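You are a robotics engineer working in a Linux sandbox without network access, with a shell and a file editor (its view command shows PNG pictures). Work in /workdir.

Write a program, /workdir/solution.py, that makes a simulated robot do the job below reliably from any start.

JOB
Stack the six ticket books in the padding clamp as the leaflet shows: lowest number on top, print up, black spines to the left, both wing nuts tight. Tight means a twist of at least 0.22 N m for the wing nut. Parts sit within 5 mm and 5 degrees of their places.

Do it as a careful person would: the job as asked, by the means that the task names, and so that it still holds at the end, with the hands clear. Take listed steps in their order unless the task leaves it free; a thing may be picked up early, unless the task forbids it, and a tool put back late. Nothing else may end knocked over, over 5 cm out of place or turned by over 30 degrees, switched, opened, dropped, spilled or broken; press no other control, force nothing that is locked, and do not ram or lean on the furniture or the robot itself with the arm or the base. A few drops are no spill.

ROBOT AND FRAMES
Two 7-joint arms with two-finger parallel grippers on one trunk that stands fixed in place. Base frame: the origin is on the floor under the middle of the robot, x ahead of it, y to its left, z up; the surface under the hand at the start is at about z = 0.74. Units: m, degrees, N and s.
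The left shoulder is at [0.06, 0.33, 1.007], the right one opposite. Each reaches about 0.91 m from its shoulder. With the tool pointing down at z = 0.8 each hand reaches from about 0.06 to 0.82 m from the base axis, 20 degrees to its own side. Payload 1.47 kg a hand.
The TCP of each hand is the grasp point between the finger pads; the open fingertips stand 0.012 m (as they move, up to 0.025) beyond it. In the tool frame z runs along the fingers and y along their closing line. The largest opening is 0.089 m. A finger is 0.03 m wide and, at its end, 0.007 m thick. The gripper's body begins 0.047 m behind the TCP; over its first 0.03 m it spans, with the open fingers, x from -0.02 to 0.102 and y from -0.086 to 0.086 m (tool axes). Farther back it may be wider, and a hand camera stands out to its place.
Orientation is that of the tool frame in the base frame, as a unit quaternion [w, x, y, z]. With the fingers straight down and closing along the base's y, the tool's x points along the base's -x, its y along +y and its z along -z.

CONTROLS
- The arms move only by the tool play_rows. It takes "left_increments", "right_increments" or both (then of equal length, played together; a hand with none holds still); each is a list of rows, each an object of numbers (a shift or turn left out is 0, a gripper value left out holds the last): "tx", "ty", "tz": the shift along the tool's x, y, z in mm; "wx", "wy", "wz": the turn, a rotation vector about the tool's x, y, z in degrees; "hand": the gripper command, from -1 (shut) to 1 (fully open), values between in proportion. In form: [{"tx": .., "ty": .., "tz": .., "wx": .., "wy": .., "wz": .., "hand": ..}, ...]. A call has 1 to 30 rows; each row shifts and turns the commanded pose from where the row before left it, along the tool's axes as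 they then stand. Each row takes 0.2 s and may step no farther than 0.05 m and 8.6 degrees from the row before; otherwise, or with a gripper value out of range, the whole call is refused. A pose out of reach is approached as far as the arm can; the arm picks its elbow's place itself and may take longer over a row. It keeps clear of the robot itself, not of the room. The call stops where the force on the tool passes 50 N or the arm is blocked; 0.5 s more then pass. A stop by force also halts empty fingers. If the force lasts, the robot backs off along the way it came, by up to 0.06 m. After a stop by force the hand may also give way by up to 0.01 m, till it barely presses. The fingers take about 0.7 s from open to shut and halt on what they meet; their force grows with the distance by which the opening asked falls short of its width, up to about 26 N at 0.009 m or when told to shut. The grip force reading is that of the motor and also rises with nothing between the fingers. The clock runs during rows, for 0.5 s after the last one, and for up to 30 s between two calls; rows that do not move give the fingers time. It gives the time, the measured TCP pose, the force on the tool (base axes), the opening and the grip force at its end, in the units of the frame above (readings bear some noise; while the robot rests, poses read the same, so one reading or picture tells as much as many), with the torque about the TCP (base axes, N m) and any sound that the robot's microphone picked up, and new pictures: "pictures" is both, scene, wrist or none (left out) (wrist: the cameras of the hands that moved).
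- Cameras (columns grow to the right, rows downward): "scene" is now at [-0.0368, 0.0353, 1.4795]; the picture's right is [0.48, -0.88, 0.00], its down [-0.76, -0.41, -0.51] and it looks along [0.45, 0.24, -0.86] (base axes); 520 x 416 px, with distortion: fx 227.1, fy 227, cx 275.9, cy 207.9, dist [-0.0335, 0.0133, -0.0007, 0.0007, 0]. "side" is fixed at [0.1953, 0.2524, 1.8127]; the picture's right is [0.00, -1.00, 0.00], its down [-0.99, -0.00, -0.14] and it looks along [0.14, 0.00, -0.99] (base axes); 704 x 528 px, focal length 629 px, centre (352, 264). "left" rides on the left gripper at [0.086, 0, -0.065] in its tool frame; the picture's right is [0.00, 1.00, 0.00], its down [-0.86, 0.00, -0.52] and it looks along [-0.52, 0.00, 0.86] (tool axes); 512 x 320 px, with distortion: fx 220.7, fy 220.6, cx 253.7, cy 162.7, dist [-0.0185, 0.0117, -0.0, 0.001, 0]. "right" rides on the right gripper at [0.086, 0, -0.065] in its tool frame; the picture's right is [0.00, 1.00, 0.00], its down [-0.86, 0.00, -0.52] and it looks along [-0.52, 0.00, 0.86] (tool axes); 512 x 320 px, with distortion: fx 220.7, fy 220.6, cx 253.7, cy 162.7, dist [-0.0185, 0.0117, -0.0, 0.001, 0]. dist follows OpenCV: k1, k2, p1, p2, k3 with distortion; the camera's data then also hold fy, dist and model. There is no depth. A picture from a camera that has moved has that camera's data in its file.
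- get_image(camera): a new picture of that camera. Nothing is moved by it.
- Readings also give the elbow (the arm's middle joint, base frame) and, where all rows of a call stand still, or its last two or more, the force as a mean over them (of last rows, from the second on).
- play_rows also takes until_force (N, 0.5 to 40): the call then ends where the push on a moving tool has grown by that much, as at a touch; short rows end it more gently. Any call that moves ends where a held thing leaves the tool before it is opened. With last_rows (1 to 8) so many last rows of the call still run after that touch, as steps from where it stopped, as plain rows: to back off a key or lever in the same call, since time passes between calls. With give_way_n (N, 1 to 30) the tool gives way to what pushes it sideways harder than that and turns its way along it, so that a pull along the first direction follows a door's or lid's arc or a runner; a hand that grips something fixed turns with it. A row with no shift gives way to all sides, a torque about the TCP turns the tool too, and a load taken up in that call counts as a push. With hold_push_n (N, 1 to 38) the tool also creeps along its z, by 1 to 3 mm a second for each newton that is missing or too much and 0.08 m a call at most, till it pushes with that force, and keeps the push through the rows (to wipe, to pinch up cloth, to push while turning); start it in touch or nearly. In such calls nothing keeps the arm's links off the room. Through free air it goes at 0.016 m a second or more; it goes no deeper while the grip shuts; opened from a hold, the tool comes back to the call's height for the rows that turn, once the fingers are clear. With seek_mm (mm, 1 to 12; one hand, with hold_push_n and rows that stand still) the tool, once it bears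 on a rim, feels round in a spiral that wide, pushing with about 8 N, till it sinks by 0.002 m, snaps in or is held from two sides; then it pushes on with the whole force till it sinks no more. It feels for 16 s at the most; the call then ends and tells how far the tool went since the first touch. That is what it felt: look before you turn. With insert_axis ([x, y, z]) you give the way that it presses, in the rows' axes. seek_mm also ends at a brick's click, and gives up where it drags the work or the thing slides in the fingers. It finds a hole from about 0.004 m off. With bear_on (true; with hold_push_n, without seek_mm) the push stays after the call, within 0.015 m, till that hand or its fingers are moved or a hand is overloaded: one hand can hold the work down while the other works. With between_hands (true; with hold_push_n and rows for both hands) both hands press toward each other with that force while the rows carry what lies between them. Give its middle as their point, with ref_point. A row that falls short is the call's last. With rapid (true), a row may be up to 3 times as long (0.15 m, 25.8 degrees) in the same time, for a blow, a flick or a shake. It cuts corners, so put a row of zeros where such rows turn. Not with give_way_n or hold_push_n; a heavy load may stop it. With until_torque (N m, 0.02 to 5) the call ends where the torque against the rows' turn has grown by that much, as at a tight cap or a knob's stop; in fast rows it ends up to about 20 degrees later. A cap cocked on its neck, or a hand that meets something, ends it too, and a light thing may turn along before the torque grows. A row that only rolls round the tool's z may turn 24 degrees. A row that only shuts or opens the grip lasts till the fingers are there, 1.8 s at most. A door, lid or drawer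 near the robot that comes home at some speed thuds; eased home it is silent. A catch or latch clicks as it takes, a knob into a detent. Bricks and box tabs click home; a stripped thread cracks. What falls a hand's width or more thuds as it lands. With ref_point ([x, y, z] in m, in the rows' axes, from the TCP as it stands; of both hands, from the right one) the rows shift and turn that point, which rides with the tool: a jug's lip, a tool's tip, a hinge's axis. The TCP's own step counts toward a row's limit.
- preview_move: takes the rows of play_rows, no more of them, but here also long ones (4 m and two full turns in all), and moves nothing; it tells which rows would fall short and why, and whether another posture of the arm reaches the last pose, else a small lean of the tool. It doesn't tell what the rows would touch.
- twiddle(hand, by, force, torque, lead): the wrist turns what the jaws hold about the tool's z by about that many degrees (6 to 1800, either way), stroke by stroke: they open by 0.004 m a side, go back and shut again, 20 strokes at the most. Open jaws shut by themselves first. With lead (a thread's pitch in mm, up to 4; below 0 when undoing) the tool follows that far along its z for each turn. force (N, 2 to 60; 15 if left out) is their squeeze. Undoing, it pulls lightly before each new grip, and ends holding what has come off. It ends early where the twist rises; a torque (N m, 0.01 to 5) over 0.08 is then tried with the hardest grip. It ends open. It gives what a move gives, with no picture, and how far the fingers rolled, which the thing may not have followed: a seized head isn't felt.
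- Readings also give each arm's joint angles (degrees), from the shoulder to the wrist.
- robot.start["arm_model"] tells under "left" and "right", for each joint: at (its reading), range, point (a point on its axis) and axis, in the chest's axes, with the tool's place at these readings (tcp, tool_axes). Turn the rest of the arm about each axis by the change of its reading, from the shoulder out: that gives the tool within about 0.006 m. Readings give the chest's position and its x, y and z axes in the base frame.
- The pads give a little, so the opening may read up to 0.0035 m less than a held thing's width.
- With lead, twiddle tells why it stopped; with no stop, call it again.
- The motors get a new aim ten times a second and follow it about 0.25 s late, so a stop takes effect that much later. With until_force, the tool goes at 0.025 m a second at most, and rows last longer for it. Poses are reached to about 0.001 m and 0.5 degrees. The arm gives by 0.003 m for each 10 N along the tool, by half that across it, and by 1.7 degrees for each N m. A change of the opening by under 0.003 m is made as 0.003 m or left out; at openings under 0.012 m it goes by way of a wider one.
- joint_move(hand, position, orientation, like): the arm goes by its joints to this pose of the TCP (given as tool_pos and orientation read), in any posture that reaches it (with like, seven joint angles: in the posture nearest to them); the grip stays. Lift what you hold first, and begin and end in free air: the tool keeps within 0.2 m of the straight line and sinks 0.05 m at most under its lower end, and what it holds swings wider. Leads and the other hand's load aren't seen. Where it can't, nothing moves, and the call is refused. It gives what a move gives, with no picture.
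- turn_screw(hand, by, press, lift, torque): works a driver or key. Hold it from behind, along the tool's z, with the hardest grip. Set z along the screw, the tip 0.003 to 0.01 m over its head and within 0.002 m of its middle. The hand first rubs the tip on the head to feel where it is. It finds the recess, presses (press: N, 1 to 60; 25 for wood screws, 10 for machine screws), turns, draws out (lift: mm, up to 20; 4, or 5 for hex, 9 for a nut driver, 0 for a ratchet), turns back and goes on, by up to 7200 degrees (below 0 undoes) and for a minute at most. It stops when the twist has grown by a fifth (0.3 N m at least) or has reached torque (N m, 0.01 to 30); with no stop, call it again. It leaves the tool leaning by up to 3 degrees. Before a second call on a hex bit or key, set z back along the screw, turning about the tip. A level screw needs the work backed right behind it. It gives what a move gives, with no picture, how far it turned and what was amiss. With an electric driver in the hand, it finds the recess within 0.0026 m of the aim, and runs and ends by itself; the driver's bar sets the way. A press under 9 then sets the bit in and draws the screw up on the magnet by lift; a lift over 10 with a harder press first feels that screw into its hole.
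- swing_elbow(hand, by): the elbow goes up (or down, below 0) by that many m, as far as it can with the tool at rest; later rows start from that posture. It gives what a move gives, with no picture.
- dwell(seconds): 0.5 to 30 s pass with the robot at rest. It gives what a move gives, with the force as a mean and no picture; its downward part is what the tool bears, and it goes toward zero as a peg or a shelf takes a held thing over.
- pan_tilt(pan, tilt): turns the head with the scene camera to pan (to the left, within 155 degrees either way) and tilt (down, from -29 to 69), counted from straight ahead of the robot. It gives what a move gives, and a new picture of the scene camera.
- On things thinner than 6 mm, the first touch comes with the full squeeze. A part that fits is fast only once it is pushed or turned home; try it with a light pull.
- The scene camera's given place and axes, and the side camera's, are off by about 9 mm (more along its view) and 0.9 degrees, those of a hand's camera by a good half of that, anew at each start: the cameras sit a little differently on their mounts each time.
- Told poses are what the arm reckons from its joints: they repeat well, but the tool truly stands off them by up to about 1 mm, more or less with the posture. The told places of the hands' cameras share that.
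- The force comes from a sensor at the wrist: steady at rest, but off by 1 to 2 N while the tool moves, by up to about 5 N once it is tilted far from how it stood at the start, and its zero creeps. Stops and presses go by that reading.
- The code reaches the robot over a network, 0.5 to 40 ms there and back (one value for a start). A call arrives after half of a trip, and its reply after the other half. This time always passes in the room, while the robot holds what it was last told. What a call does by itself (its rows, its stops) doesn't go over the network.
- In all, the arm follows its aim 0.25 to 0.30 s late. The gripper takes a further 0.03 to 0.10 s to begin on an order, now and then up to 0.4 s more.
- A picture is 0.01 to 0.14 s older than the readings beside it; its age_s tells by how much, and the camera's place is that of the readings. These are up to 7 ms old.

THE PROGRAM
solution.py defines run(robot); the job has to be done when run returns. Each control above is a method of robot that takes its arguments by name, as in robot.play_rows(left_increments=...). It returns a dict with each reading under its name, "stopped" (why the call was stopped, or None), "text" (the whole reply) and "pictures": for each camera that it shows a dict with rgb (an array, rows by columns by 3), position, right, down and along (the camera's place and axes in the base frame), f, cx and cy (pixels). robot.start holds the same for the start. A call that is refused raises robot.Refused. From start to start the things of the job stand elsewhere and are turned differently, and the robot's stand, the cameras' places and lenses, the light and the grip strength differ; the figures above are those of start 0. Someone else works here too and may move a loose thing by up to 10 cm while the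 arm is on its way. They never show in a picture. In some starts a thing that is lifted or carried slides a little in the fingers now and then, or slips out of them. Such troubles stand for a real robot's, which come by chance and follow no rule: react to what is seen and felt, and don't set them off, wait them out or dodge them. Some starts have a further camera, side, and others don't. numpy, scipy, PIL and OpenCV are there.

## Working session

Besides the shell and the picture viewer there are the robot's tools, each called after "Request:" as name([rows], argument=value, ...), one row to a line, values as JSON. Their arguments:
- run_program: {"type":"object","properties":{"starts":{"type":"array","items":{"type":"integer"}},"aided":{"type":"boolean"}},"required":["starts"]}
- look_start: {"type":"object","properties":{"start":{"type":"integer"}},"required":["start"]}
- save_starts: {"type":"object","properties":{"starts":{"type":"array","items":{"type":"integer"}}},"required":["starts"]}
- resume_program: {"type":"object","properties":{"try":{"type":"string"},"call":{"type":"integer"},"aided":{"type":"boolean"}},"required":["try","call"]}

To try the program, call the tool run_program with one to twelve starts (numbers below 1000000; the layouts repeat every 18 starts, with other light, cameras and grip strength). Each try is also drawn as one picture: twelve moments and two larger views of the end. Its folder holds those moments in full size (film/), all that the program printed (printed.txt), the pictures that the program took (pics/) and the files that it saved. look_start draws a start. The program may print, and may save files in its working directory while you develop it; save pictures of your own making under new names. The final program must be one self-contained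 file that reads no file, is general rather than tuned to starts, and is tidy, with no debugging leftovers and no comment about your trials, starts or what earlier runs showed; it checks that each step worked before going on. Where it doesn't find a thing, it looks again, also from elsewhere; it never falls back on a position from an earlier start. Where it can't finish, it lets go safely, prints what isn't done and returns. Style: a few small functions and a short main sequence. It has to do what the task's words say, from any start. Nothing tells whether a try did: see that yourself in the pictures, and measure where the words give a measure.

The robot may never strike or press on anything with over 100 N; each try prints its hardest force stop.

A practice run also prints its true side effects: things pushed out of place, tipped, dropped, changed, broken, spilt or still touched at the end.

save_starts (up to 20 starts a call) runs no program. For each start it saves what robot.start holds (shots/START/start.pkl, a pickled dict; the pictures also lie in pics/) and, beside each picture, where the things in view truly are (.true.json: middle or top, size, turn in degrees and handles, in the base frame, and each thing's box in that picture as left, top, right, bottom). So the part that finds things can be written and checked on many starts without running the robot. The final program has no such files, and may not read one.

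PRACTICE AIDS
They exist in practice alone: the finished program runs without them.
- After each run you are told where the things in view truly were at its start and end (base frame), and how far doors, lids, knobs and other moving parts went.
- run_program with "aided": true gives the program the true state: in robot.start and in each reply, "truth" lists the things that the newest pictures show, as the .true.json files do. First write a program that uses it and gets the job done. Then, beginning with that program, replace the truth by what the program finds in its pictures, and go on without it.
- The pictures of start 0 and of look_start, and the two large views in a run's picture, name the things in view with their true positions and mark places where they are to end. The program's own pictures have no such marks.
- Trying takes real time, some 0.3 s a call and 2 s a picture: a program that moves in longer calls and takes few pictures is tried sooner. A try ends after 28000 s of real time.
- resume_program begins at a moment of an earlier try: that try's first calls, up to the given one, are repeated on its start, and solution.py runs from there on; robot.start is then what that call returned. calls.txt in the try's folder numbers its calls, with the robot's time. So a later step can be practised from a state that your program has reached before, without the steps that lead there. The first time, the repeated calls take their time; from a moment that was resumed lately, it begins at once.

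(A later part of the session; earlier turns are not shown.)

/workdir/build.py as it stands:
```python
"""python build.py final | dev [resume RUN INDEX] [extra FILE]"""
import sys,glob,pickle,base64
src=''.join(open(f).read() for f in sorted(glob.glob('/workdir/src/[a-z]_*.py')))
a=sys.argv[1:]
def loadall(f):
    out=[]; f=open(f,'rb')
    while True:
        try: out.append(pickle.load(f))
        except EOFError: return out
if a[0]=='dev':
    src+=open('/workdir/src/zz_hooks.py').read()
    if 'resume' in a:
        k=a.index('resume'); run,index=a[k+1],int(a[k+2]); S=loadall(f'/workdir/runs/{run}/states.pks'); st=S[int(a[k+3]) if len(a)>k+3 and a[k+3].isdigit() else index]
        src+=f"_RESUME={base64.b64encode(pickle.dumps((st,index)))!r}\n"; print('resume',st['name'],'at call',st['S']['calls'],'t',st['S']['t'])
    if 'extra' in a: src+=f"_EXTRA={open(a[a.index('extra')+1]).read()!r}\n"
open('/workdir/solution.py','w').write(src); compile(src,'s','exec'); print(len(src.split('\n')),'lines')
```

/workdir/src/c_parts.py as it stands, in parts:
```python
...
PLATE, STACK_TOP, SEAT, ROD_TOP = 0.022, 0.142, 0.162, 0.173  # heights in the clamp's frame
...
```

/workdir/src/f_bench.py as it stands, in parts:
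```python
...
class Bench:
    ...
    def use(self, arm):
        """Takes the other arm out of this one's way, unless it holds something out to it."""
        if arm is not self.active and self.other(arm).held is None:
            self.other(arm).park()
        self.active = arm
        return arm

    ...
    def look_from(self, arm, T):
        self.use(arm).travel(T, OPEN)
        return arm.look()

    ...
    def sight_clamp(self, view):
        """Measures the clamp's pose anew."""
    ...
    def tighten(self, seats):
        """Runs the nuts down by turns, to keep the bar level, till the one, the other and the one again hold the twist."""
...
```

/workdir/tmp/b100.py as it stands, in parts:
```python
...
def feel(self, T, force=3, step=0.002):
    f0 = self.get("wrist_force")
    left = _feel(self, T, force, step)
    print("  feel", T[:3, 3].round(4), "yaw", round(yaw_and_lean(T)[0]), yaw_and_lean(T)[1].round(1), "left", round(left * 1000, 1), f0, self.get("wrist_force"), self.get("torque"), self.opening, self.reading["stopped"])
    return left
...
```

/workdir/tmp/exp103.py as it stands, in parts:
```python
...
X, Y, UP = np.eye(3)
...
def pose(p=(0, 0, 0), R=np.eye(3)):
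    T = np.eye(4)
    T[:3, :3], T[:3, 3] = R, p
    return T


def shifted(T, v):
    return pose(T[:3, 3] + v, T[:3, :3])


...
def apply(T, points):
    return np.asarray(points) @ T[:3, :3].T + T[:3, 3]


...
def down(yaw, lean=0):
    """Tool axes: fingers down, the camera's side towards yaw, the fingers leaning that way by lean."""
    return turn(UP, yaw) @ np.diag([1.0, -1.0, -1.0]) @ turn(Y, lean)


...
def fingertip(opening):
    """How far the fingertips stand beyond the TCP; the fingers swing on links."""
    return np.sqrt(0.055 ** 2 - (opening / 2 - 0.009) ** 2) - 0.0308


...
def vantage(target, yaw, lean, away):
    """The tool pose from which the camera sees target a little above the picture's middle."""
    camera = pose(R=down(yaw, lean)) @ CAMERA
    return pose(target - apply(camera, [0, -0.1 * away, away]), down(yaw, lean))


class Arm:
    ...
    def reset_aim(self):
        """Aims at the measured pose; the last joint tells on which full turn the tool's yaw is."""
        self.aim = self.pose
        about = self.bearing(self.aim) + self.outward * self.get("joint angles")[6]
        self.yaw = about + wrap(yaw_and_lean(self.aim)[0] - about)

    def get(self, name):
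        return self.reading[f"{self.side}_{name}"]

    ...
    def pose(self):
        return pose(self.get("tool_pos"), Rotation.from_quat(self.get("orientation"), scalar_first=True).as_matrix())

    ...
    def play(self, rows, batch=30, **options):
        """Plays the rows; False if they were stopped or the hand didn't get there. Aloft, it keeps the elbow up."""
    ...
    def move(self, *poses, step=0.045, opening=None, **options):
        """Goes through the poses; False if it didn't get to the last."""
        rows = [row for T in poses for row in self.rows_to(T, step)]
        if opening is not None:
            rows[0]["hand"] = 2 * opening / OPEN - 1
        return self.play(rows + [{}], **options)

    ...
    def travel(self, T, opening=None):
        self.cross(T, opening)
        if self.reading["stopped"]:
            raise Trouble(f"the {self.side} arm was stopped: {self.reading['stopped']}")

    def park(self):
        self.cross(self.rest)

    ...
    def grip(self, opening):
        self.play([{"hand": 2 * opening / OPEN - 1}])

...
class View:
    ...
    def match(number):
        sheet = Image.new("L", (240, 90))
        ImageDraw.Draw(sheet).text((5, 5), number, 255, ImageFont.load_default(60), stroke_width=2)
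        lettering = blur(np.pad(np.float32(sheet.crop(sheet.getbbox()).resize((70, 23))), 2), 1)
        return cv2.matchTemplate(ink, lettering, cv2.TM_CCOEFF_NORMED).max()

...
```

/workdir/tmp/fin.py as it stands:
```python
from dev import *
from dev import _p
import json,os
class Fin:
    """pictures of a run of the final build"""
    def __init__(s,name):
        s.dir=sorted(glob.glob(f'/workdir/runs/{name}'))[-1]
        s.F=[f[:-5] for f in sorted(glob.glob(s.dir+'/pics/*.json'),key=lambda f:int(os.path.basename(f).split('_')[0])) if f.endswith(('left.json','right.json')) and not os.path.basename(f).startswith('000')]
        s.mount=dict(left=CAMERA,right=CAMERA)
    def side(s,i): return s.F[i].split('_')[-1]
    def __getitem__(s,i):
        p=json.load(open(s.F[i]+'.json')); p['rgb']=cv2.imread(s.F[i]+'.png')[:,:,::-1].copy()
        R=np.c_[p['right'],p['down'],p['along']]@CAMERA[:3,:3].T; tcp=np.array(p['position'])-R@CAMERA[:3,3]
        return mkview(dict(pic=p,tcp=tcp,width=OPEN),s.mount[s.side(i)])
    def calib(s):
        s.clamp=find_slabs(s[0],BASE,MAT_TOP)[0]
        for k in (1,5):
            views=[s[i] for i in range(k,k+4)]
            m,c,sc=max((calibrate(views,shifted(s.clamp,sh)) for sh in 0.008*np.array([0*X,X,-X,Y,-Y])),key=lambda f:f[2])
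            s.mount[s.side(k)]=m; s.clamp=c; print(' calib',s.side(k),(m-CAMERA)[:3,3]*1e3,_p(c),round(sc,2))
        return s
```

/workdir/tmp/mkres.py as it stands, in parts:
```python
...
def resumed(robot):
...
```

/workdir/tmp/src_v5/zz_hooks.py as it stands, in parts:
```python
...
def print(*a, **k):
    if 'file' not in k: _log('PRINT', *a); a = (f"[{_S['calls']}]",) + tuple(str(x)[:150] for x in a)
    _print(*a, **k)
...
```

Request:
resume_program(try="047_start116", call=575, aided=true)

```text
start 116: the program ran to its end; ended at 1592 s after 280 calls; force stops 0; side effects: none; picture: runs/052_start116/film.png
truly, at the start (base frame, m): corner guide middle [0.522, 0.048, 0.819], turned -90.0 degrees; corner guide middle [0.523, -0.022, 0.819], turned -90.0 degrees; orange ticket book middle [0.294, 0.48, 0.76], turned -90.0 degrees; blue ticket book middle [0.372, 0.0, 0.76], turned -90.0 degrees; green ticket book middle [0.451, 0.48, 0.76], turned -90.0 degrees; pink ticket book middle [0.372, 0.48, 0.76], turned -90.0 degrees; yellow ticket book middle [0.294, 0.0, 0.76], turned -90.0 degrees; white ticket book middle [0.53, 0.48, 0.76], turned -90.0 degrees; pressing board middle [0.451, 0.0, 0.758], turned -90.0 degrees; pressing board middle [0.47, 0.24, 0.758], turned -90.0 degrees; top bar middle [0.531, 0.24, 0.758], turned -90.0 degrees; steel collar middle [0.267, 0.601, 0.756], turned -173.0 degrees; steel collar middle [0.522, -0.134, 0.756], turned -93.0 degrees; wing nut middle [0.352, 0.598, 0.763], turned 0.0 degrees; wing nut middle [0.463, -0.129, 0.763], turned 167.0 degrees; padding clamp base middle [0.367, 0.24, 0.839], turned -90.0 degrees
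truly, at the end (base frame, m): corner guide middle [0.388, 0.175, 0.823], turned -90.0 degrees; corner guide middle [0.388, 0.305, 0.823], turned 1.0 degrees; orange ticket book middle [0.366, 0.239, 0.793], turned -88.0 degrees; blue ticket book middle [0.366, 0.239, 0.809], turned -89.0 degrees; green ticket book middle [0.367, 0.239, 0.825], turned -90.0 degrees; pink ticket book middle [0.367, 0.239, 0.84], turned -90.0 degrees; yellow ticket book middle [0.366, 0.239, 0.856], turned -90.0 degrees; white ticket book middle [0.366, 0.239, 0.872], turned -90.0 degrees; pressing board middle [0.365, 0.24, 0.78], turned 91.0 degrees; pressing board middle [0.367, 0.239, 0.886], turned -90.0 degrees; top bar middle [0.368, 0.239, 0.898], turned -90.0 degrees; steel collar middle [0.367, 0.347, 0.908], turned 120.0 degrees; steel collar middle [0.368, 0.131, 0.908], turned -27.0 degrees; wing nut middle [0.367, 0.132, 0.923], turned -77.0 degrees; wing nut middle [0.367, 0.348, 0.923], turned 63.0 degrees; padding clamp base middle [0.367, 0.24, 0.839], turned -90.0 degrees
 ('wing nut', 923, 63.0)]
   roll 196: 196 True dt 9.4 tq 0.07 F [-0.5, 0.4, 0.7]
nut [0.3669 0.3488 0.9127] 63
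    [('green tic', 825, -90.0), ('white tic', 872, -90.0), ('top bar', 898, -90.0), ('steel col', 908, 120.0), ('steel col', 908, -28.0), ('wing nut', 923, 48.0), ('wing nut', 923, 63.0)]
   roll 176: 18 False dt 1.4 tq 0.38 F [-0.5, 0.0, 0.7]
nut [0.3678 0.1325 0.9135] 48
    [('green tic', 825, -90.0), ('white tic', 872, -90.0), ('top bar', 898, -90.0), ('steel col', 908, 120.0), ('steel col', 908, -28.0), ('wing nut', 923, 48.0), ('wing nut', 923, 63.0)]
   roll 197: 135 False dt 6.5 tq 0.19 F [-0.4, 0.3, 0.6]
   roll 1: 1 True dt 1.0 tq 0.21 F [-0.3, 0.1, 0.5]
   roll 1: 1 True dt 1.0 tq 0.25 F [-0.4, 0.3, 0.6]
   roll 1: 1 True dt 1.0 tq 0.31 F [-0.3, 0.5, 0.8]
   roll 1: 1 True dt 1.0 tq 0.35 F [-0.4, 0.7, 0.5]
   roll 1: 1 True dt 1.0 tq 0.4 F [-0.4, 0.6, 0.5]
nut [0.367  0.3488 0.9129] 63
    [('green tic', 825, -90.0), ('white tic', 872, -90.0), ('top bar', 898, -90.0), ('steel col', 908, 120.0), ('steel col', 908, -28.0), ('wing nut', 923, -77.0), ('wing nut', 923, 63.0)]
   roll 175: 17 False dt 1.4 tq 0.33 F [-0.4, -0.1, 0.2]
   roll 1: 1 True dt 1.6 tq 0.61 F [-0.3, -0.3, 0.3]
  push 3 z [0.3669, 0.2415, 0.9286] [-0.7  0.   2.9]
    [('white ticket book', [0.365, 0.239, 0.872], -90.0, 0), ('top bar', [0.366, 0.239, 0.898], -90.0, 0), ('steel collar', [0.366, 0.348, 0.908], 120.0, 0), ('steel collar', [0.367, 0.131, 0.908], -28.0, 0), ('wing nut', [0.367, 0.132, 0.923], -77.0, 0), ('wing nut', [0.367, 0.348, 0.923], 63.0, 0)]
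  push 10 z [0.367, 0.2415, 0.9286] [-3.7  0.7  9.3]
  push 20 z [0.3676, 0.2414, 0.9287] [-6.1  2.8 19.3]
  push 30 z [0.3682, 0.2413, 0.9286] [-9.8  3.8 28.2]
  push 38 z [0.3686, 0.2413, 0.9286] [-13.6   2.5  38.6]
    [('white ticket book', [0.366, 0.239, 0.872], -90.0, 0), ('top bar', [0.368, 0.239, 0.898], -90.0, 0), ('steel collar', [0.368, 0.347, 0.908], 120.0, 0), ('steel collar', [0.368, 0.131, 0.908], -27.0, 0), ('wing nut', [0.367, 0.132, 0.923], -77.0, 0), ('wing nut', [0.367, 0.348, 0.923], 63.0, 0)]
  push 20 z [0.3685, 0.2414, 0.9287] [-4.9  0.7 18.7]
  push 3 z [0.3677, 0.2416, 0.9288] [0.7 1.  2.7]
    [('white ticket book', [0.366, 0.239, 0.872], -90.0, 0), ('top bar', [0.368, 0.239, 0.898], -90.0, 0), ('steel collar', [0.367, 0.347, 0.908], 120.0, 0), ('steel collar', [0.368, 0.131, 0.908], -27.0, 0), ('wing nut', [0.367, 0.132, 0.923], -77.0, 0), ('wing nut', [0.367, 0.348, 0.923], 63.0, 0)]
```

```bash
cd /workdir && head -90 runs/052_start116/printed.txt | sed 's/wing nut/nut/g; s/steel col/col/g; s/, -90.0//g' | cut -c1-170
```

```text
  push 3 z [0.3673, 0.2398, 0.9302] [-0.4 -0.2  3. ]
    [('white ticket book', [0.366, 0.239, 0.874], 0), ('top bar', [0.367, 0.239, 0.899], 0), ('collar', [0.366, 0.347, 0.909], 120.0, 0), ('collar', [0.367, 0.131, 0.909]
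  push 10 z [0.3678, 0.2398, 0.9298] [-0.8  0.1 10. ]
  push 20 z [0.3678, 0.2397, 0.9292] [-5.8  1.5 20.3]
  push 30 z [0.368, 0.2396, 0.9288] [-10.8   2.9  30.8]
  push 38 z [0.3681, 0.2396, 0.9284] [-14.8   4.   39.2]
    [('white ticket book', [0.366, 0.239, 0.872], 0), ('top bar', [0.368, 0.239, 0.898], 0), ('collar', [0.367, 0.347, 0.908], 120.0, 0), ('collar', [0.368, 0.131, 0.908]
  push 20 z [0.3683, 0.2395, 0.9293] [-5.8  1.2 20.4]
  push 3 z [0.3669, 0.2398, 0.93] [ 0.2 -1.8  2.9]
    [('white ticket book', [0.366, 0.239, 0.874], 0), ('top bar', [0.367, 0.24, 0.899], 0), ('collar', [0.366, 0.348, 0.909], 120.0, 0), ('collar', [0.367, 0.132, 0.909],
nut [0.3666 0.3484 0.9203] 119
    [('green tic', 826), ('white tic', 874), ('top bar', 900), ('col', 910, 120.0), ('col', 909, -27.0), ('nut', 930, -61.0), ('nut', 930, 119.0)]
   roll 232: 232 True dt 8.2 tq 0.02 F [-0.2, -0.2, -0.4]
   roll 196: 196 True dt 6.6 tq 0.03 F [-0.5, -0.1, -0.4]
   roll 196: 196 True dt 6.6 tq 0.02 F [-0.6, 0.3, -0.3]
   roll 196: 196 True dt 7.0 tq 0.02 F [-0.4, -0.3, 0.0]
   roll 196: 196 True dt 7.0 tq 0.02 F [-0.3, -0.8, -0.3]
   roll 196: 196 True dt 6.6 tq 0.02 F [-0.8, 0.4, 0.1]
nut [0.3678 0.1322 0.9206] 119
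    [('green tic', 826), ('white tic', 874), ('top bar', 900), ('col', 910, 120.0), ('col', 909, -27.0), ('nut', 930, -61.0), ('nut', 926, 84.0)]
   roll 268: 267 True dt 9.2 tq 0.02 F [-0.1, -0.4, -0.5]
   roll 196: 196 True dt 7.0 tq 0.02 F [-0.4, -0.6, -0.4]
   roll 196: 196 True dt 7.1 tq 0.03 F [-0.2, -0.3, -0.1]
   roll 196: 196 True dt 7.0 tq 0.01 F [-1.3, -0.2, 0.0]
   roll 196: 196 True dt 8.6 tq 0.03 F [-0.3, -0.5, -0.2]
   roll 196: 196 True dt 6.6 tq 0.02 F [-0.4, -0.9, -0.1]
nut [0.3667 0.3486 0.9168] 84
    [('green tic', 826), ('white tic', 874), ('top bar', 900), ('col', 910, 120.0), ('col', 909, -27.0), ('nut', 926, -132.0), ('nut', 926, 84.0)]
   roll 197: 197 True dt 6.6 tq 0.03 F [-0.3, -0.5, -0.4]
   roll 196: 196 True dt 7.8 tq 0.02 F [-0.3, -1.0, 0.0]
   roll 196: 196 True dt 7.0 tq 0.03 F [-0.3, -0.3, 0.2]
   roll 196: 196 True dt 8.2 tq 0.04 F [-0.7, -0.2, 0.1]
nut [0.3677 0.1321 0.917 ] 48
    [('green tic', 826), ('white tic', 874), ('top bar', 900), ('col', 909, 120.0), ('col', 910, -27.0), ('nut', 926, -132.0), ('nut', 924, 83.0)]
   roll 197: 197 True dt 7.0 tq 0.03 F [-0.3, 0.2, 0.2]
   roll 196: 196 True dt 7.0 tq 0.03 F [-0.5, -0.2, 0.2]
   roll 196: 196 True dt 7.0 tq 0.04 F [-0.8, 0.0, 0.2]
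   roll 196: 196 True dt 9.0 tq 0.05 F [-0.4, 0.6, 0.2]
nut [0.3672 0.3486 0.9153] 83
    [('green tic', 825), ('white tic', 873), ('top bar', 899, -89.0), ('col', 909, 120.0), ('col', 909, -27.0), ('nut', 924, -133.0), ('nut', 924, 83.0)]
   roll 196: 196 True dt 9.2 tq 0.06 F [-0.6, 0.4, 0.3]
   roll 196: 177 False dt 8.4 tq 0.0 F [-0.4, 0.0, 0.5]
   roll 1: 1 True dt 1.1 tq 0.0 F [-0.5, 0.2, 0.2]
   roll 1: 1 True dt 1.0 tq 0.0 F [-0.3, 0.5, 0.6]
   roll 1: 1 True dt 1.0 tq 0.0 F [-0.2, 0.3, 0.5]
   roll 1: 1 True dt 1.0 tq 0.0 F [-0.2, 0.2, 0.6]
   roll 1: 1 True dt 1.0 tq 0.0 F [-0.2, 0.2, 0.6]
   roll 1: 1 True dt 1.0 tq 0.0 F [-0.1, 0.1, 0.9]
   roll 1: 1 True dt 1.0 tq 0.0 F [-0.4, 0.3, 0.5]
   roll 1: 1 True dt 1.0 tq 0.0 F [-0.4, 0.4, 0.5]
   roll 1: 1 True dt 1.0 tq 0.0 F [-0.2, 0.5, 0.5]
   roll 1: 1 True dt 1.0 tq 0.0 F [-0.4, 0.5, 0.4]
   roll 1: 1 True dt 1.0 tq 0.0 F [-0.2, 0.3, 0.4]
   roll 1: 1 True dt 1.0 tq 0.0 F [-0.6, 0.5, 0.4]
   roll 1: 1 True dt 1.0 tq 0.01 F [-0.8, 0.5, 0.2]
   roll 1: 1 True dt 1.0 tq 0.04 F [-0.7, 0.5, 0.1]
   roll 1: 1 True dt 1.0 tq 0.06 F [-0.6, 0.4, 0.1]
   roll 1: 1 True dt 1.6 tq 0.0 F [-0.4, 0.3, 0.1]
   roll 1: 1 True dt 1.0 tq 0.0 F [-0.5, 0.4, 0.2]
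   roll 1: 1 True dt 1.0 tq 0.0 F [-0.5, 0.2, 0.0]
   roll 1: 1 True dt 1.0 tq 0.0 F [-0.5, 0.0, 0.2]
   roll 1: 1 True dt 1.0 tq 0.0 F [-0.5, 0.4, 0.2]
   roll 1: 1 True dt 1.0 tq 0.0 F [-0.7, 0.3, 0.0]
   roll 1: 1 True dt 1.0 tq 0.0 F [-0.5, 0.2, -0.1]
   roll 1: 1 True dt 1.0 tq -0.01 F [-0.6, 0.0, -0.1]
   roll 1: 1 True dt 1.0 tq 0.0 F [-0.3, 0.2, 0.2]
   roll 1: 1 True dt 1.1 tq 0.02 F [-0.5, 0.3, 0.1]
   roll 1: 1 True dt 1.0 tq 0.05 F [-0.5, -0.1, 0.1]
   roll 1: 1 True dt 1.5 tq 0.0 F [-0.4, 0.1, 0.2]
   roll 1: 1 True dt 1.0 tq 0.0 F [-0.4, 0.1, 0.3]
   roll 1: 1 True dt 1.0 tq 0.0 F [-0.3, -0.1, 0.2]
   roll 1: 1 True dt 1.0 tq 0.0 F [-0.3, 0.0, 0.4]
nut [0.3679 0.1322 0.9148] 47
    [('green tic', 825), ('white tic', 873), ('top bar', 898, -89.0), ('col', 908, 120.0), ('col', 909, -27.0), ('nut', 924, -133.0), ('nut', 923, 63.0)]
   roll 196: 196 True dt 9.4 tq 0.07 F [-0.5, 0.4, 0.7]
nut [0.3669 0.3488 0.9127] 63
    [('green tic', 825), ('white tic', 872), ('top bar', 898), ('col', 908, 120.0), ('col', 908, -28.0), ('nut', 923, 48.0), ('nut', 923, 63.0)]
   roll 176: 18 False dt 1.4 tq 0.38 F [-0.5, 0.0, 0.7]
nut [0.3678 0.1325 0.9135] 48
    [('green tic', 825), ('white tic', 872), ('top bar', 898), ('col', 908, 120.0), ('col', 908, -28.0), ('nut', 923, 48.0), ('nut', 923, 63.0)]
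   roll 197: 135 False dt 6.5 tq 0.19 F [-0.4, 0.3, 0.6]
   roll 1: 1 True dt 1.0 tq 0.21 F [-0.3, 0.1, 0.5]
   roll 1: 1 True dt 1.0 tq 0.25 F [-0.4, 0.3, 0.6]
   roll 1: 1 True dt 1.0 tq 0.31 F [-0.3, 0.5, 0.8]
   roll 1: 1 True dt 1.0 tq 0.35 F [-0.4, 0.7, 0.5]
   roll 1: 1 True dt 1.0 tq 0.4 F [-0.4, 0.6, 0.5]
nut [0.367  0.3488 0.9129] 63
    [('green tic', 825), ('white tic', 872), ('top bar', 898), ('col', 908, 120.0), ('col', 908, -28.0), ('nut', 923, -77.0), ('nut', 923, 63.0)]
   roll 175: 17 False dt 1.4 tq 0.33 F [-0.4, -0.1, 0.2]
   roll 1: 1 True dt 1.6 tq 0.61 F [-0.3, -0.3, 0.3]
```

```bash
cd /workdir
python tmp/mkres.py 047_start115 tmp/bpress2.py
```

```text
1265 lines
 calib left [-3.29 -2.55  9.29] (366.3 239.1 752.0 y-0.1 t0.0) 0.79
 calib right [-5.29  1.44  3.21] (366.6 239.4 752.0 y0.1 t0.0) 0.75
(411.2 241.7 740.0 y-0.0 t0.0) 0.7550625316773203
```

Request:
resume_program(try="047_start115", call=511, aided=true)

```text
start 115: the program ran to its end; ended at 1323 s after 229 calls; force stops 0; side effects: none; picture: runs/053_start115/film.png
truly, at the start (base frame, m): corner guide middle [0.523, 0.047, 0.819], turned -90.0 degrees; corner guide middle [0.523, -0.023, 0.819], turned -90.0 degrees; orange ticket book middle [0.282, 0.541, 0.76], turned -83.0 degrees; blue ticket book middle [0.372, 0.0, 0.76], turned -90.0 degrees; green ticket book middle [0.451, 0.48, 0.76], turned -90.0 degrees; pink ticket book middle [0.372, 0.48, 0.76], turned -90.0 degrees; yellow ticket book middle [0.294, 0.0, 0.76], turned -90.0 degrees; white ticket book middle [0.53, 0.48, 0.76], turned -90.0 degrees; pressing board middle [0.451, 0.0, 0.758], turned -90.0 degrees; pressing board middle [0.47, 0.24, 0.758], turned -90.0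 degrees; top bar middle [0.531, 0.24, 0.758], turned -90.0 degrees; steel collar middle [0.472, 0.617, 0.756], turned 22.0 degrees; steel collar middle [0.258, 0.114, 0.756], turned -13.0 degrees; wing nut middle [0.364, 0.64, 0.756], turned 116.0 degrees; wing nut middle [0.352, -0.118, 0.763], turned 0.0 degrees; padding clamp base middle [0.367, 0.24, 0.839], turned -90.0 degrees
truly, at the end (base frame, m): corner guide middle [0.388, 0.175, 0.823], turned -90.0 degrees; corner guide middle [0.388, 0.305, 0.823], turned -2.0 degrees; orange ticket book middle [0.365, 0.24, 0.794], turned -89.0 degrees; blue ticket book middle [0.365, 0.24, 0.81], turned -91.0 degrees; green ticket book middle [0.367, 0.24, 0.826], turned -90.0 degrees; pink ticket book middle [0.365, 0.239, 0.842], turned -90.0 degrees; yellow ticket book middle [0.366, 0.24, 0.858], turned -90.0 degrees; white ticket book middle [0.365, 0.24, 0.874], turned -90.0 degrees; pressing board middle [0.366, 0.241, 0.78], turned 91.0 degrees; pressing board middle [0.366, 0.241, 0.888], turned -90.0 degrees; top bar middle [0.368, 0.241, 0.9], turned -90.0 degrees; steel collar middle [0.368, 0.348, 0.91], turned 65.0 degrees; steel collar middle [0.367, 0.132, 0.91], turned 85.0 degrees; wing nut middle [0.368, 0.348, 0.925], turned -138.0 degrees; wing nut middle [0.367, 0.132, 0.925], turned -58.0 degrees; padding clamp base middle [0.368, 0.24, 0.839], turned -90.0 degrees
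.4 tq 0.32 F [1.1, 1.0, 0.9]
   roll 1: 1 True dt 0.9 tq 0.37 F [1.1, 0.0, 1.0]
nut [0.3664 0.131  0.9157] 139
    [('green tic', 826, -90.0), ('white tic', 874, -90.0), ('top bar', 900, -90.0), ('steel col', 910, 65.0), ('steel col', 910, 85.0), ('wing nut', 925, -138.0), ('wing nut', 925, -41.0)]
   roll 108: 18 False dt 1.4 tq 0.3 F [1.8, -0.3, 1.1]
   roll 1: 1 False dt 1.5 tq 0.0 F [1.6, -0.3, 0.9]
   roll 1: 1 True dt 0.9 tq 0.0 F [1.8, 0.1, 0.9]
   roll 1: 1 True dt 1.0 tq -0.01 F [1.6, 0.3, 0.8]
   roll 1: 1 True dt 1.0 tq 0.0 F [1.7, -0.1, 0.6]
   roll 1: 1 True dt 0.9 tq 0.0 F [1.6, 0.1, 0.8]
   roll 1: 1 True dt 1.0 tq 0.0 F [1.7, 0.2, 0.8]
   roll 1: 1 True dt 1.0 tq 0.0 F [1.6, 0.1, 1.1]
   roll 1: 1 True dt 1.5 tq -0.02 F [1.4, -0.3, 0.9]
   roll 1: 1 True dt 0.9 tq 0.01 F [1.5, 0.1, 0.7]
   roll 1: 1 True dt 1.0 tq 0.0 F [1.6, -0.1, 0.8]
   roll 1: 1 True dt 1.0 tq -0.01 F [1.6, 0.4, 0.8]
   roll 1: 1 True dt 0.9 tq -0.01 F [1.5, 0.0, 0.9]
   roll 1: 1 True dt 1.0 tq -0.01 F [1.2, 0.0, 0.7]
   roll 1: 1 True dt 0.9 tq -0.01 F [1.7, 0.1, 0.9]
   roll 1: 1 True dt 1.0 tq 0.0 F [1.5, 0.1, 0.9]
   roll 1: 1 True dt 1.5 tq -0.02 F [1.4, 0.0, 0.7]
   roll 1: 0 True dt 1.0 tq 0.82 F [1.1, -0.4, 1.0]
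  push 3 z [0.3673, 0.2401, 0.9307] [-1.1  0.3  2.6]
    [('white ticket book', [0.365, 0.24, 0.874], -90.0, 0), ('top bar', [0.368, 0.241, 0.9], -90.0, 0), ('steel collar', [0.367, 0.348, 0.91], 65.0, 0), ('steel collar', [0.367, 0.132, 0.91], 85.0, 0), ('wing nut', [0.367, 0.348, 0.925], -138.0, 0), ('wing nut', [0.367, 0.132, 0.925], -58.0, 0)]
  push 10 z [0.3674, 0.2401, 0.9307] [-4.2  0.8  9.4]
  push 20 z [0.3675, 0.2403, 0.9306] [-8.3  1.2 18.5]
  push 30 z [0.3676, 0.2403, 0.9306] [-13.3   1.9  29.9]
  push 38 z [0.3677, 0.2402, 0.9306] [-13.7   3.3  35.7]
    [('white ticket book', [0.365, 0.24, 0.874], -90.0, 0), ('top bar', [0.368, 0.241, 0.9], -90.0, 0), ('steel collar', [0.368, 0.348, 0.91], 65.0, 0), ('steel collar', [0.367, 0.132, 0.91], 85.0, 0), ('wing nut', [0.368, 0.348, 0.925], -138.0, 0), ('wing nut', [0.367, 0.132, 0.925], -58.0, 0)]
  push 20 z [0.3677, 0.2402, 0.9306] [-6.4  2.5 19.9]
  push 3 z [0.3668, 0.2401, 0.9308] [-1.   0.2  2.8]
    [('white ticket book', [0.365, 0.24, 0.874], -90.0, 0), ('top bar', [0.368, 0.241, 0.9], -90.0, 0), ('steel collar', [0.368, 0.348, 0.91], 65.0, 0), ('steel collar', [0.367, 0.132, 0.91], 85.0, 0), ('wing nut', [0.368, 0.348, 0.925], -138.0, 0), ('wing nut', [0.367, 0.132, 0.925], -58.0, 0)]
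```

```bash
cd /workdir && cat runs/053_start115/printed.txt | head -110 | sed 's/wing nut/nut/g; s/steel col/col/g; s/, -90.0//g; s/ F \[.*//; s/roll 1: 1 True dt ... //' | cut -c1-130 | awk '{ if ($1=="tq") printf "%s ", $2; else print }'; grep -c . runs/033_start55/log.txt; grep -n "STEP tighten" -A400 runs/033_start55/log.txt | grep -E "wind|roll|fit tighten" | cut -c1-110 | tail -45
```

```text
  push 3 z [0.3667, 0.2391, 0.9306] [-0.9  0.4  2.6]
    [('white ticket book', [0.365, 0.24, 0.874], 0), ('top bar', [0.367, 0.241, 0.9], 0), ('collar', [0.366, 0.349, 0.91], 65.0, 0
  push 10 z [0.3667, 0.2391, 0.9306] [-3.9  0.8  9.5]
  push 20 z [0.3672, 0.239, 0.9305] [-8.9  1.4 20.6]
  push 30 z [0.3672, 0.2389, 0.9307] [-12.5   1.6  29.3]
  push 38 z [0.3672, 0.2388, 0.9306] [-14.1   3.5  37.5]
    [('white ticket book', [0.365, 0.24, 0.874], 0), ('top bar', [0.368, 0.241, 0.9], 0), ('collar', [0.367, 0.349, 0.91], 65.0, 0
  push 20 z [0.3672, 0.2388, 0.9307] [-6.5  2.8 19.8]
  push 3 z [0.3668, 0.2389, 0.9308] [-0.6  0.1  2.5]
    [('white ticket book', [0.365, 0.24, 0.874], 0), ('top bar', [0.368, 0.241, 0.9], 0), ('collar', [0.367, 0.349, 0.91], 65.0, 0
nut [0.3673 0.3474 0.921 ] 0
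    [('green tic', 826), ('white tic', 874), ('top bar', 900), ('col', 910, 65.0), ('col', 910, 85.0), ('nut', 930, 0.0), ('nut', 
   roll 113: 113 True dt 4.1 tq 0.03
   roll 196: 196 True dt 8.1 tq 0.02
   roll 196: 196 True dt 7.3 tq 0.02
   roll 196: 196 True dt 8.5 tq 0.01
   roll 196: 196 True dt 7.0 tq 0.02
   roll 196: 196 True dt 7.8 tq 0.02
nut [0.3666 0.1309 0.921 ] 60
    [('green tic', 826), ('white tic', 874), ('top bar', 900), ('col', 910, 65.0), ('col', 910, 85.0), ('nut', 927, 82.0), ('nut',
   roll 209: 209 True dt 8.1 tq 0.02
   roll 196: 196 True dt 6.6 tq 0.03
   roll 196: 196 True dt 7.8 tq 0.02
   roll 196: 196 True dt 7.4 tq 0.01
   roll 196: 196 True dt 6.9 tq 0.02
   roll 196: 196 True dt 8.9 tq 0.03
nut [0.3674 0.3475 0.9184] 83
    [('green tic', 826), ('white tic', 874), ('top bar', 900), ('col', 910, 65.0), ('col', 910, 85.0), ('nut', 927, 82.0), ('nut',
   roll 195: 195 True dt 6.4 tq 0.03
   roll 196: 196 True dt 8.2 tq 0.03
   roll 196: 196 True dt 9.0 tq 0.02
   roll 196: 44 False dt 2.1 tq 0.12
0.17 0.2 0.23 0.27 0.31 0.31 0.32 0.35 nut [0.3666 0.131  0.9174] 46
    [('green tic', 826), ('white tic', 874), ('top bar', 900), ('col', 910, 65.0), ('col', 910, 85.0), ('nut', 925, -135.0), ('nut
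   roll 195: 195 True dt 7.2 tq 0.02
   roll 196: 196 True dt 7.4 tq 0.02
   roll 196: 93 False dt 4.0 tq 0.13
0.14 0.17 0.2 0.26 0.27 0.31 0.32 0.33 0.35 nut [0.3673 0.3473 0.9165] 45
    [('green tic', 826), ('white tic', 874), ('top bar', 900), ('col', 910, 65.0), ('col', 910, 85.0), ('nut', 925, -135.0), ('nut
   roll 158: 18 False dt 1.4 tq 0.32
0.37 nut [0.3664 0.131  0.9157] 139
    [('green tic', 826), ('white tic', 874), ('top bar', 900), ('col', 910, 65.0), ('col', 910, 85.0), ('nut', 925, -138.0), ('nut
   roll 108: 18 False dt 1.4 tq 0.3
   roll 1: 1 False dt 1.5 tq 0.0
0.0 -0.01 0.0 0.0 0.0 0.0 -0.02 0.01 0.0 -0.01 -0.01 -0.01 -0.01 0.0 -0.02    roll 1: 0 True dt 1.0 tq 0.82
  push 3 z [0.3673, 0.2401, 0.9307] [-1.1  0.3  2.6]
    [('white ticket book', [0.365, 0.24, 0.874], 0), ('top bar', [0.368, 0.241, 0.9], 0), ('collar', [0.367, 0.348, 0.91], 65.0, 0
  push 10 z [0.3674, 0.2401, 0.9307] [-4.2  0.8  9.4]
  push 20 z [0.3675, 0.2403, 0.9306] [-8.3  1.2 18.5]
  push 30 z [0.3676, 0.2403, 0.9306] [-13.3   1.9  29.9]
  push 38 z [0.3677, 0.2402, 0.9306] [-13.7   3.3  35.7]
    [('white ticket book', [0.365, 0.24, 0.874], 0), ('top bar', [0.368, 0.241, 0.9], 0), ('collar', [0.368, 0.348, 0.91], 65.0, 0
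  push 20 z [0.3677, 0.2402, 0.9306] [-6.4  2.5 19.9]
  push 3 z [0.3668, 0.2401, 0.9308] [-1.   0.2  2.8]
    [('white ticket book', [0.365, 0.24, 0.874], 0), ('top bar', [0.368, 0.241, 0.9], 0), ('collar', [0.368, 0.348, 0.91], 65.0, 0
443
380- 490  911.5       roll 196 True [0.0, -0.01, 0.04] [-0.3, 1.0, 2.4] 0.0125
381- 495  920.6       roll 196 True [0.01, -0.04, 0.04] [-0.6, 0.7, 2.7] 0.0125
382- 500  930.4       roll 196 True [0.02, -0.07, 0.05] [2.2, 1.0, 2.6] 0.012
383- 501  931.6   wind 6 False yaw -129
386- 504  936.6       fit tighten (414.6 31.9 919.7 y59.7 t0.0) 0.74
387- 509  945.9       roll 216 True [0.02, -0.01, 0.05] [-1.1, 2.1, -0.3] 0.0125
388- 514  955.3       roll 196 True [0.05, -0.04, 0.04] [-1.3, 2.0, 0.1] 0.0127
389- 519  964.2       roll 196 True [0.03, -0.04, 0.05] [-2.5, 1.1, -0.4] 0.012
390- 524  974.0       roll 196 True [0.01, 0.01, 0.05] [-2.2, 1.3, -0.3] 0.0125
391- 529  983.2       roll 196 True [0.03, -0.08, 0.04] [-0.1, -0.3, -0.2] 0.0127
392- 534  992.5       roll 196 True [0.0, -0.05, 0.04] [-0.7, 0.1, -0.3] 0.012
393- 535  993.7   wind 6 False yaw -156
396- 539  999.9       fit tighten (416.3 248.1 914.4 y65.7 t0.1) 0.75
397- 544 1009.4       roll 195 True [0.01, -0.15, 0.04] [1.7, -1.5, 1.9] 0.012
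398- 545 1010.6   wind 1 False yaw -129
401- 548 1015.6       fit tighten (414.7 32.2 916.0 y39.3 t0.1) 0.73
402- 552 1024.4       roll 195 True [0.09, -0.04, 0.05] [-1.3, 1.9, -0.8] 0.0125
403- 557 1033.4       roll 196 True [0.03, -0.07, 0.03] [-0.5, -0.3, -0.4] 0.0127
404- 562 1043.1       roll 196 True [0.02, -0.06, 0.05] [-0.1, -0.1, -0.4] 0.0125
405- 563 1044.3   wind 3 False yaw -156
408- 567 1050.7       fit tighten (416.4 247.8 914.0 y65.6 t0.0) 0.73
409- 572 1059.4       roll 195 True [0.0, -0.06, 0.03] [0.1, 0.2, -0.4] 0.012
410- 573 1060.6   wind 1 False yaw -129
413- 576 1065.6       fit tighten (414.8 32.1 914.4 y39.3 t0.1) 0.68
414- 580 1073.5       roll 195 True [0.0, -0.03, 0.04] [-0.6, 0.2, 0.1] 0.0125
415- 581 1075.1   wind 1 False yaw -156
418- 585 1081.5       fit tighten (416.3 248.0 913.3 y67.1 t0.1) 0.71
419- 590 1090.8       roll 196 True [0.03, -0.07, 0.05] [-0.2, -0.2, 0.0] 0.0125
420- 591 1092.0   wind 1 False yaw -129
423- 594 1097.0       fit tighten (414.9 32.1 913.4 y39.7 t0.0) 0.63
425- 598 1103.2       roll 196 False [0.06, -0.03, 0.06] [0.3, 2.3, -0.7] 0.0125
426- 599 1105.1       roll 2 True [0.09, -0.08, 0.5] [-0.5, 4.4, 0.3] 0.0127
427- 600 1106.8   wind 1 True yaw -4
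430- 602 1108.9       fit tighten (416.5 248.6 913.4 y70.0 t0.2) 0.66
432- 607 1116.5       roll 199 False [-0.02, -0.03, 0.02] [-0.1, 0.3, 0.0] 0.0088
433- 608 1117.5       roll 2 True [-0.01, -0.08, 0.01] [-0.5, -0.1, 1.8] 0.0116
434- 609 1118.5       roll 2 True [-0.01, -0.07, 0.02] [-0.4, 0.1, 0.2] 0.0116
435- 610 1119.4       roll 2 True [-0.01, -0.05, 0.02] [-1.1, 0.1, 2.4] 0.0116
436- 611 1120.4       roll 2 True [0.0, -0.04, 0.02] [-1.0, 0.0, 2.6] 0.0116
437- 612 1121.4       roll 2 True [-0.03, -0.06, 0.01] [0.9, 0.5, 2.6] 0.0116
438- 613 1122.4       roll 2 True [0.06, -0.03, 0.03] [-0.8, 1.3, 3.4] 0.0116
439- 614 1123.4       roll 2 True [0.03, -0.04, 0.06] [-0.2, 0.9, 3.0] 0.0125
440- 615 1124.4       roll 2 True [0.03, -0.07, 0.12] [-0.3, 0.5, 3.3] 0.0132
441- 616 1126.0       roll 2 True [-0.01, -0.09, 0.54] [0.1, 0.2, 3.0] 0.0136
442- 617 1127.2   wind 1 True yaw 21
```

```bash
cd /workdir && cat > tmp/t93.py <<'EOF'
import glob,re,os
for d in sorted(glob.glob('runs/03[2-9]_*')+glob.glob('runs/047_*'),key=lambda d:(d[5:8],int(d.split('start')[1]))):
    p=open(d+'/printed.txt').read()
    if 'both wing nuts are tight' not in p: continue
    L=[l.split() for l in open(d+'/calls.txt') if re.match(r'\d+ ',l)]
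    t=[float(l[1]) for l in L]; n=[l[3] for l in L]
    dt=[0]+[b-a for a,b in zip(t,t[1:])]
    # a stroke: grip (0.9-1.7 s), roll, grip, roll back (2.3-2.9 s)
    k=[i for i in range(2,len(L)-2) if n[i]=='play_rows' and dt[i]>5.5 and n[i-1]==n[i-2]=='play_rows' and 0.8<dt[i-1]<1.8 and dt[i-2]<2.9 and n[i+1]=='play_rows' and dt[i+1]<1.7 and t[i]>t[-1]-800]
    print(os.path.basename(d)[:3]+'/'+d.split('start')[1], len(k), end=' | ')
EOF
python tmp/t93.py
```

```text
032/36 0 | 032/37 0 | 032/38 0 | 032/39 0 | 032/44 1 | 032/45 0 | 032/47 0 | 032/48 0 | 032/49 0 | 032/52 0 | 032/53 0 | 033/54 0 | 033/55 0 | 033/56 0 | 033/57 0 | 033/58 0 | 033/59 0 | 033/60 0 | 033/61 0 | 033/63 0 | 033/64 0 | 034/55 0 | 035/55 0 | 035/62 1 | 035/65 1 | 035/66 0 | 035/67 0 | 035/69 0 | 035/70 0 | 035/71 0 | 035/72 0 | 037/68 21 | 037/73 23 | 037/74 24 | 037/75 23 | 037/76 24 | 037/77 24 | 037/78 22 | 037/79 24 | 037/80 23 | 037/81 24 | 037/82 23 | 038/83 23 | 038/84 16 | 038/85 16 | 038/86 24 | 038/89 24 | 038/90 21 | 038/91 23 | 038/92 22 | 038/93 24 | 038/94 20 | 039/87 20 | 039/88 19 | 039/95 24 | 039/96 22 | 039/97 24 | 039/98 23 | 039/99 20 | 039/101 24 | 039/102 23 | 039/104 21 | 047/105 22 | 047/106 21 | 047/107 20 | 047/108 23 | 047/109 24 | 047/110 23 | 047/111 23 | 047/112 24 | 047/113 23 | 047/114 24 | 047/115 16 | 047/116 23 | 
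```

```bash
cd /workdir && for d in runs/03[2-7]_*; do [ -f $d/log.txt ] && echo -n "$(basename $d | sed 's/_start/\//'):$(grep -cE 'roll [0-9]{2,3} True' $d/log.txt) "; done; echo; for d in runs/03[345]_start55; do echo $d; grep -E "TRUTH" $d/log.txt | tail -1 | cut -c1-300; grep -A400 "STEP tighten" $d/log.txt | grep -E "fit tighten" | awk '{printf "%s ", $7}'; echo; done; for s in 84 85; do echo "== $s"; cat runs/038_start$s/printed.txt; tail -n 90 runs/038_start$s/calls.txt | awk '{d=$2-p; p=$2; printf "%s ", ($4=="play_rows"?sprintf("%.1f",d):($4=="get_image"?"IMG":$4))}'; echo; done
```

```text
032/36:23 032/37:23 032/38:24 032/39:23 032/44:16 032/45:24 032/46:0 032/47:23 032/48:24 032/49:21 032/52:16 032/53:23 033/54:23 033/55:19 033/56:23 033/57:20 033/58:24 033/59:23 033/60:23 033/61:23 033/62:0 033/63:23 033/64:23 033/65:0 034/55:0 035/55:24 035/62:23 035/65:22 035/66:25 035/67:24 035/68:0 035/69:22 035/70:24 035/71:24 035/72:23 035/73:83 035/74:24 036/69:0 037/68:20 037/69:0 037/73:23 037/74:24 037/75:24 037/76:23 037/77:23 037/78:23 037/79:23 037/80:23 037/81:24 037/82:23 
runs/033_start55
 601 1108.9    TRUTH corner(438 206 824 -1 1) corner(435 75 823 -89 0) orange(413 140 794 -91 0) blue(412 140 810 -91 0) green(414 141 826 -90 0) pink(413 140 842 -89 0) yellow(413 140 858 -89 0) white(413 140 874 -89 0) pressing(413 140 780 -91 0) pressing(413 143 888 -90 0) top(416 142 900 89 0) s
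917.9 919.7 914.4 916.0 914.0 914.4 913.3 913.4 913.4 
runs/034_start55
 477 1138.5    TRUTH wing(417 249 925 -152 0)
914.0 917.0 
runs/035_start55
 697 1294.7    TRUTH pressing(417 139 886 90 0)
917.1 919.0 915.9 916.6 915.2 915.1 914.7 912.0 913.7 911.3 912.2 912.2 913.0 911.9 912.0 911.8 911.6 
== 84
Trouble with the ticket book: the left arm was stopped: stopped in row 5 (left hand): the held thing left the tool; the commanded pose is now the measured one.
Trouble with the ticket book: it is not where it was.
Trouble with the ticket book: it is not to be seen.
The books are stacked in the clamp and both wing nuts are tight.
1493.0 1.2 2.5 1.4 IMG 1.6 IMG 2.7 1.5 IMG 2.1 1.0 1.1 7.6 1.1 2.5 1.0 1.1 7.8 1.1 2.5 1.2 IMG 2.0 IMG 2.7 1.5 IMG 1.7 1.0 1.1 1.4 0.8 1.0 0.9 0.9 1.0 0.9 1.5 0.9 2.6 1.1 IMG 1.7 IMG 2.6 1.5 IMG 2.2 0.9 1.1 6.2 0.9 1.0 1.9 1.0 0.9 1.0 0.9 1.0 0.9 1.0 0.9 0.9 1.0 1.4 1.5 1.5 1.0 1.0 0.9 1.0 0.9 1.5 1.1 2.6 1.1 IMG 2.0 IMG 2.8 1.6 IMG 1.9 0.9 1.2 1.3 1.0 0.9 1.9 
== 85
The books are stacked in the clamp and both wing nuts are tight.
1006.5 1.0 1.1 6.3 1.2 2.5 1.0 1.1 7.8 1.1 2.3 IMG 1.7 IMG 2.7 1.6 IMG 2.1 1.0 1.1 6.7 1.2 2.5 1.0 1.1 6.6 1.1 2.5 1.2 IMG 2.0 IMG 2.7 1.5 IMG 2.9 1.0 1.1 4.4 1.0 0.9 1.5 1.0 0.9 0.9 1.0 0.9 1.0 0.9 0.9 1.2 1.9 IMG 1.7 IMG 2.6 1.5 IMG 2.4 0.9 1.1 5.8 1.0 0.9 1.0 0.9 1.0 0.9 0.9 1.0 0.9 1.0 1.1 2.6 IMG 2.0 IMG 2.6 1.6 IMG 3.1 2.1 1.0 1.1 1.4 1.1 2.6 2.5 swing_elbow 0.7 
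```

```bash
cd /workdir
cat > tmp/bpress3.py <<'EOF'
def truth(robot, arm, keys=("nut", "collar", "top bar", "white", "pressing", "guide", "clamp")):
    r = robot.get_image(camera=arm.side)
    print("   ", " ".join(f"{t['name'].split()[-1]}{tuple(round(c * 1000) for c in t['centre'])}{t['yaw']:.0f}/{t['tilt']}" for t in r.get("truth", []) if any(k in t["name"] for k in keys)))


def press(bench, arm, name, x, y, z, yaw):
    tool = pose(apply(bench.clamp, [x, y, z]) + fingertip(0) * UP, down(yaw))
    arm.travel(shifted(tool, 0.03 * UP), 0.0)
    arm.move(shifted(tool, 0.015 * UP))
    arm.feel(shifted(tool, -0.005 * UP), 2)
    out = []
    for n in (3, 15, 30, 3):
        arm.play([{}] * 12, hold_push_n=n, bear_on=True)
        out.append((n, round(arm.get("tool_pos")[2] * 1000, 1)))
    print(name, out)
    arm.reset_aim()
    arm.move(shifted(tool, 0.03 * UP))


def shift_bar(bench, arm, v):
    tool = pose(apply(bench.clamp, [0, 0, STACK_TOP + 0.003]) + fingertip(0.028) * UP, down(90))
    arm.travel(shifted(tool, 0.02 * UP), 0.044)
    arm.move(tool)
    arm.grip(0)
    f0 = np.array(arm.get("wrist_force"))
    for w in v:
        arm.move(shifted(tool, np.divide(w, 1000)), step=0.001)
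        print("  bar to", w, ((arm.pose - tool)[:3, 3] * 1000).round(1), (arm.get("wrist_force") - f0).round(1), arm.opening)
    arm.grip(0.044)
    arm.move(shifted(tool, 0.1 * UP))
    truth(bench.robot, arm)


def run(robot):
    bench = resumed(robot)
    bench.barred = True
    arm = bench.use(bench.arms[0])
    bench.sight_clamp(bench.look_from(arm, vantage(apply(bench.clamp, 0.07 * UP), 0, 0, 0.29)))
    truth(robot, arm)
    press(bench, arm, "board", -0.024, 0, STACK_TOP, 90)
    press(bench, arm, "bar mid", 0, 0, STACK_TOP + 0.012, 90)
    press(bench, arm, "bar +y", 0, 0.06, STACK_TOP + 0.012, 90)
    press(bench, arm, "bar -y", 0, -0.06, STACK_TOP + 0.012, 90)
    shift_bar(bench, arm, [(0, 0, 1), (0, 0, 2.5), (0, 0, 0)])
    press(bench, arm, "bar mid", 0, 0, STACK_TOP + 0.012, 90)
    shift_bar(bench, arm, [(0, 0, 2), (0, -1.2, 2), (0, -1.2, 0)])
    press(bench, arm, "bar mid", 0, 0, STACK_TOP + 0.012, 90)
    bench.active.park()
EOF
python tmp/mkres.py 047_start115 tmp/bpress3.py
```

```text
1265 lines
 calib left [-3.29 -2.55  9.29] (366.3 239.1 752.0 y-0.1 t0.0) 0.79
 calib right [-5.29  1.44  3.21] (366.6 239.4 752.0 y0.1 t0.0) 0.75
(411.2 241.7 740.0 y-0.0 t0.0) 0.7550625316773203
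```

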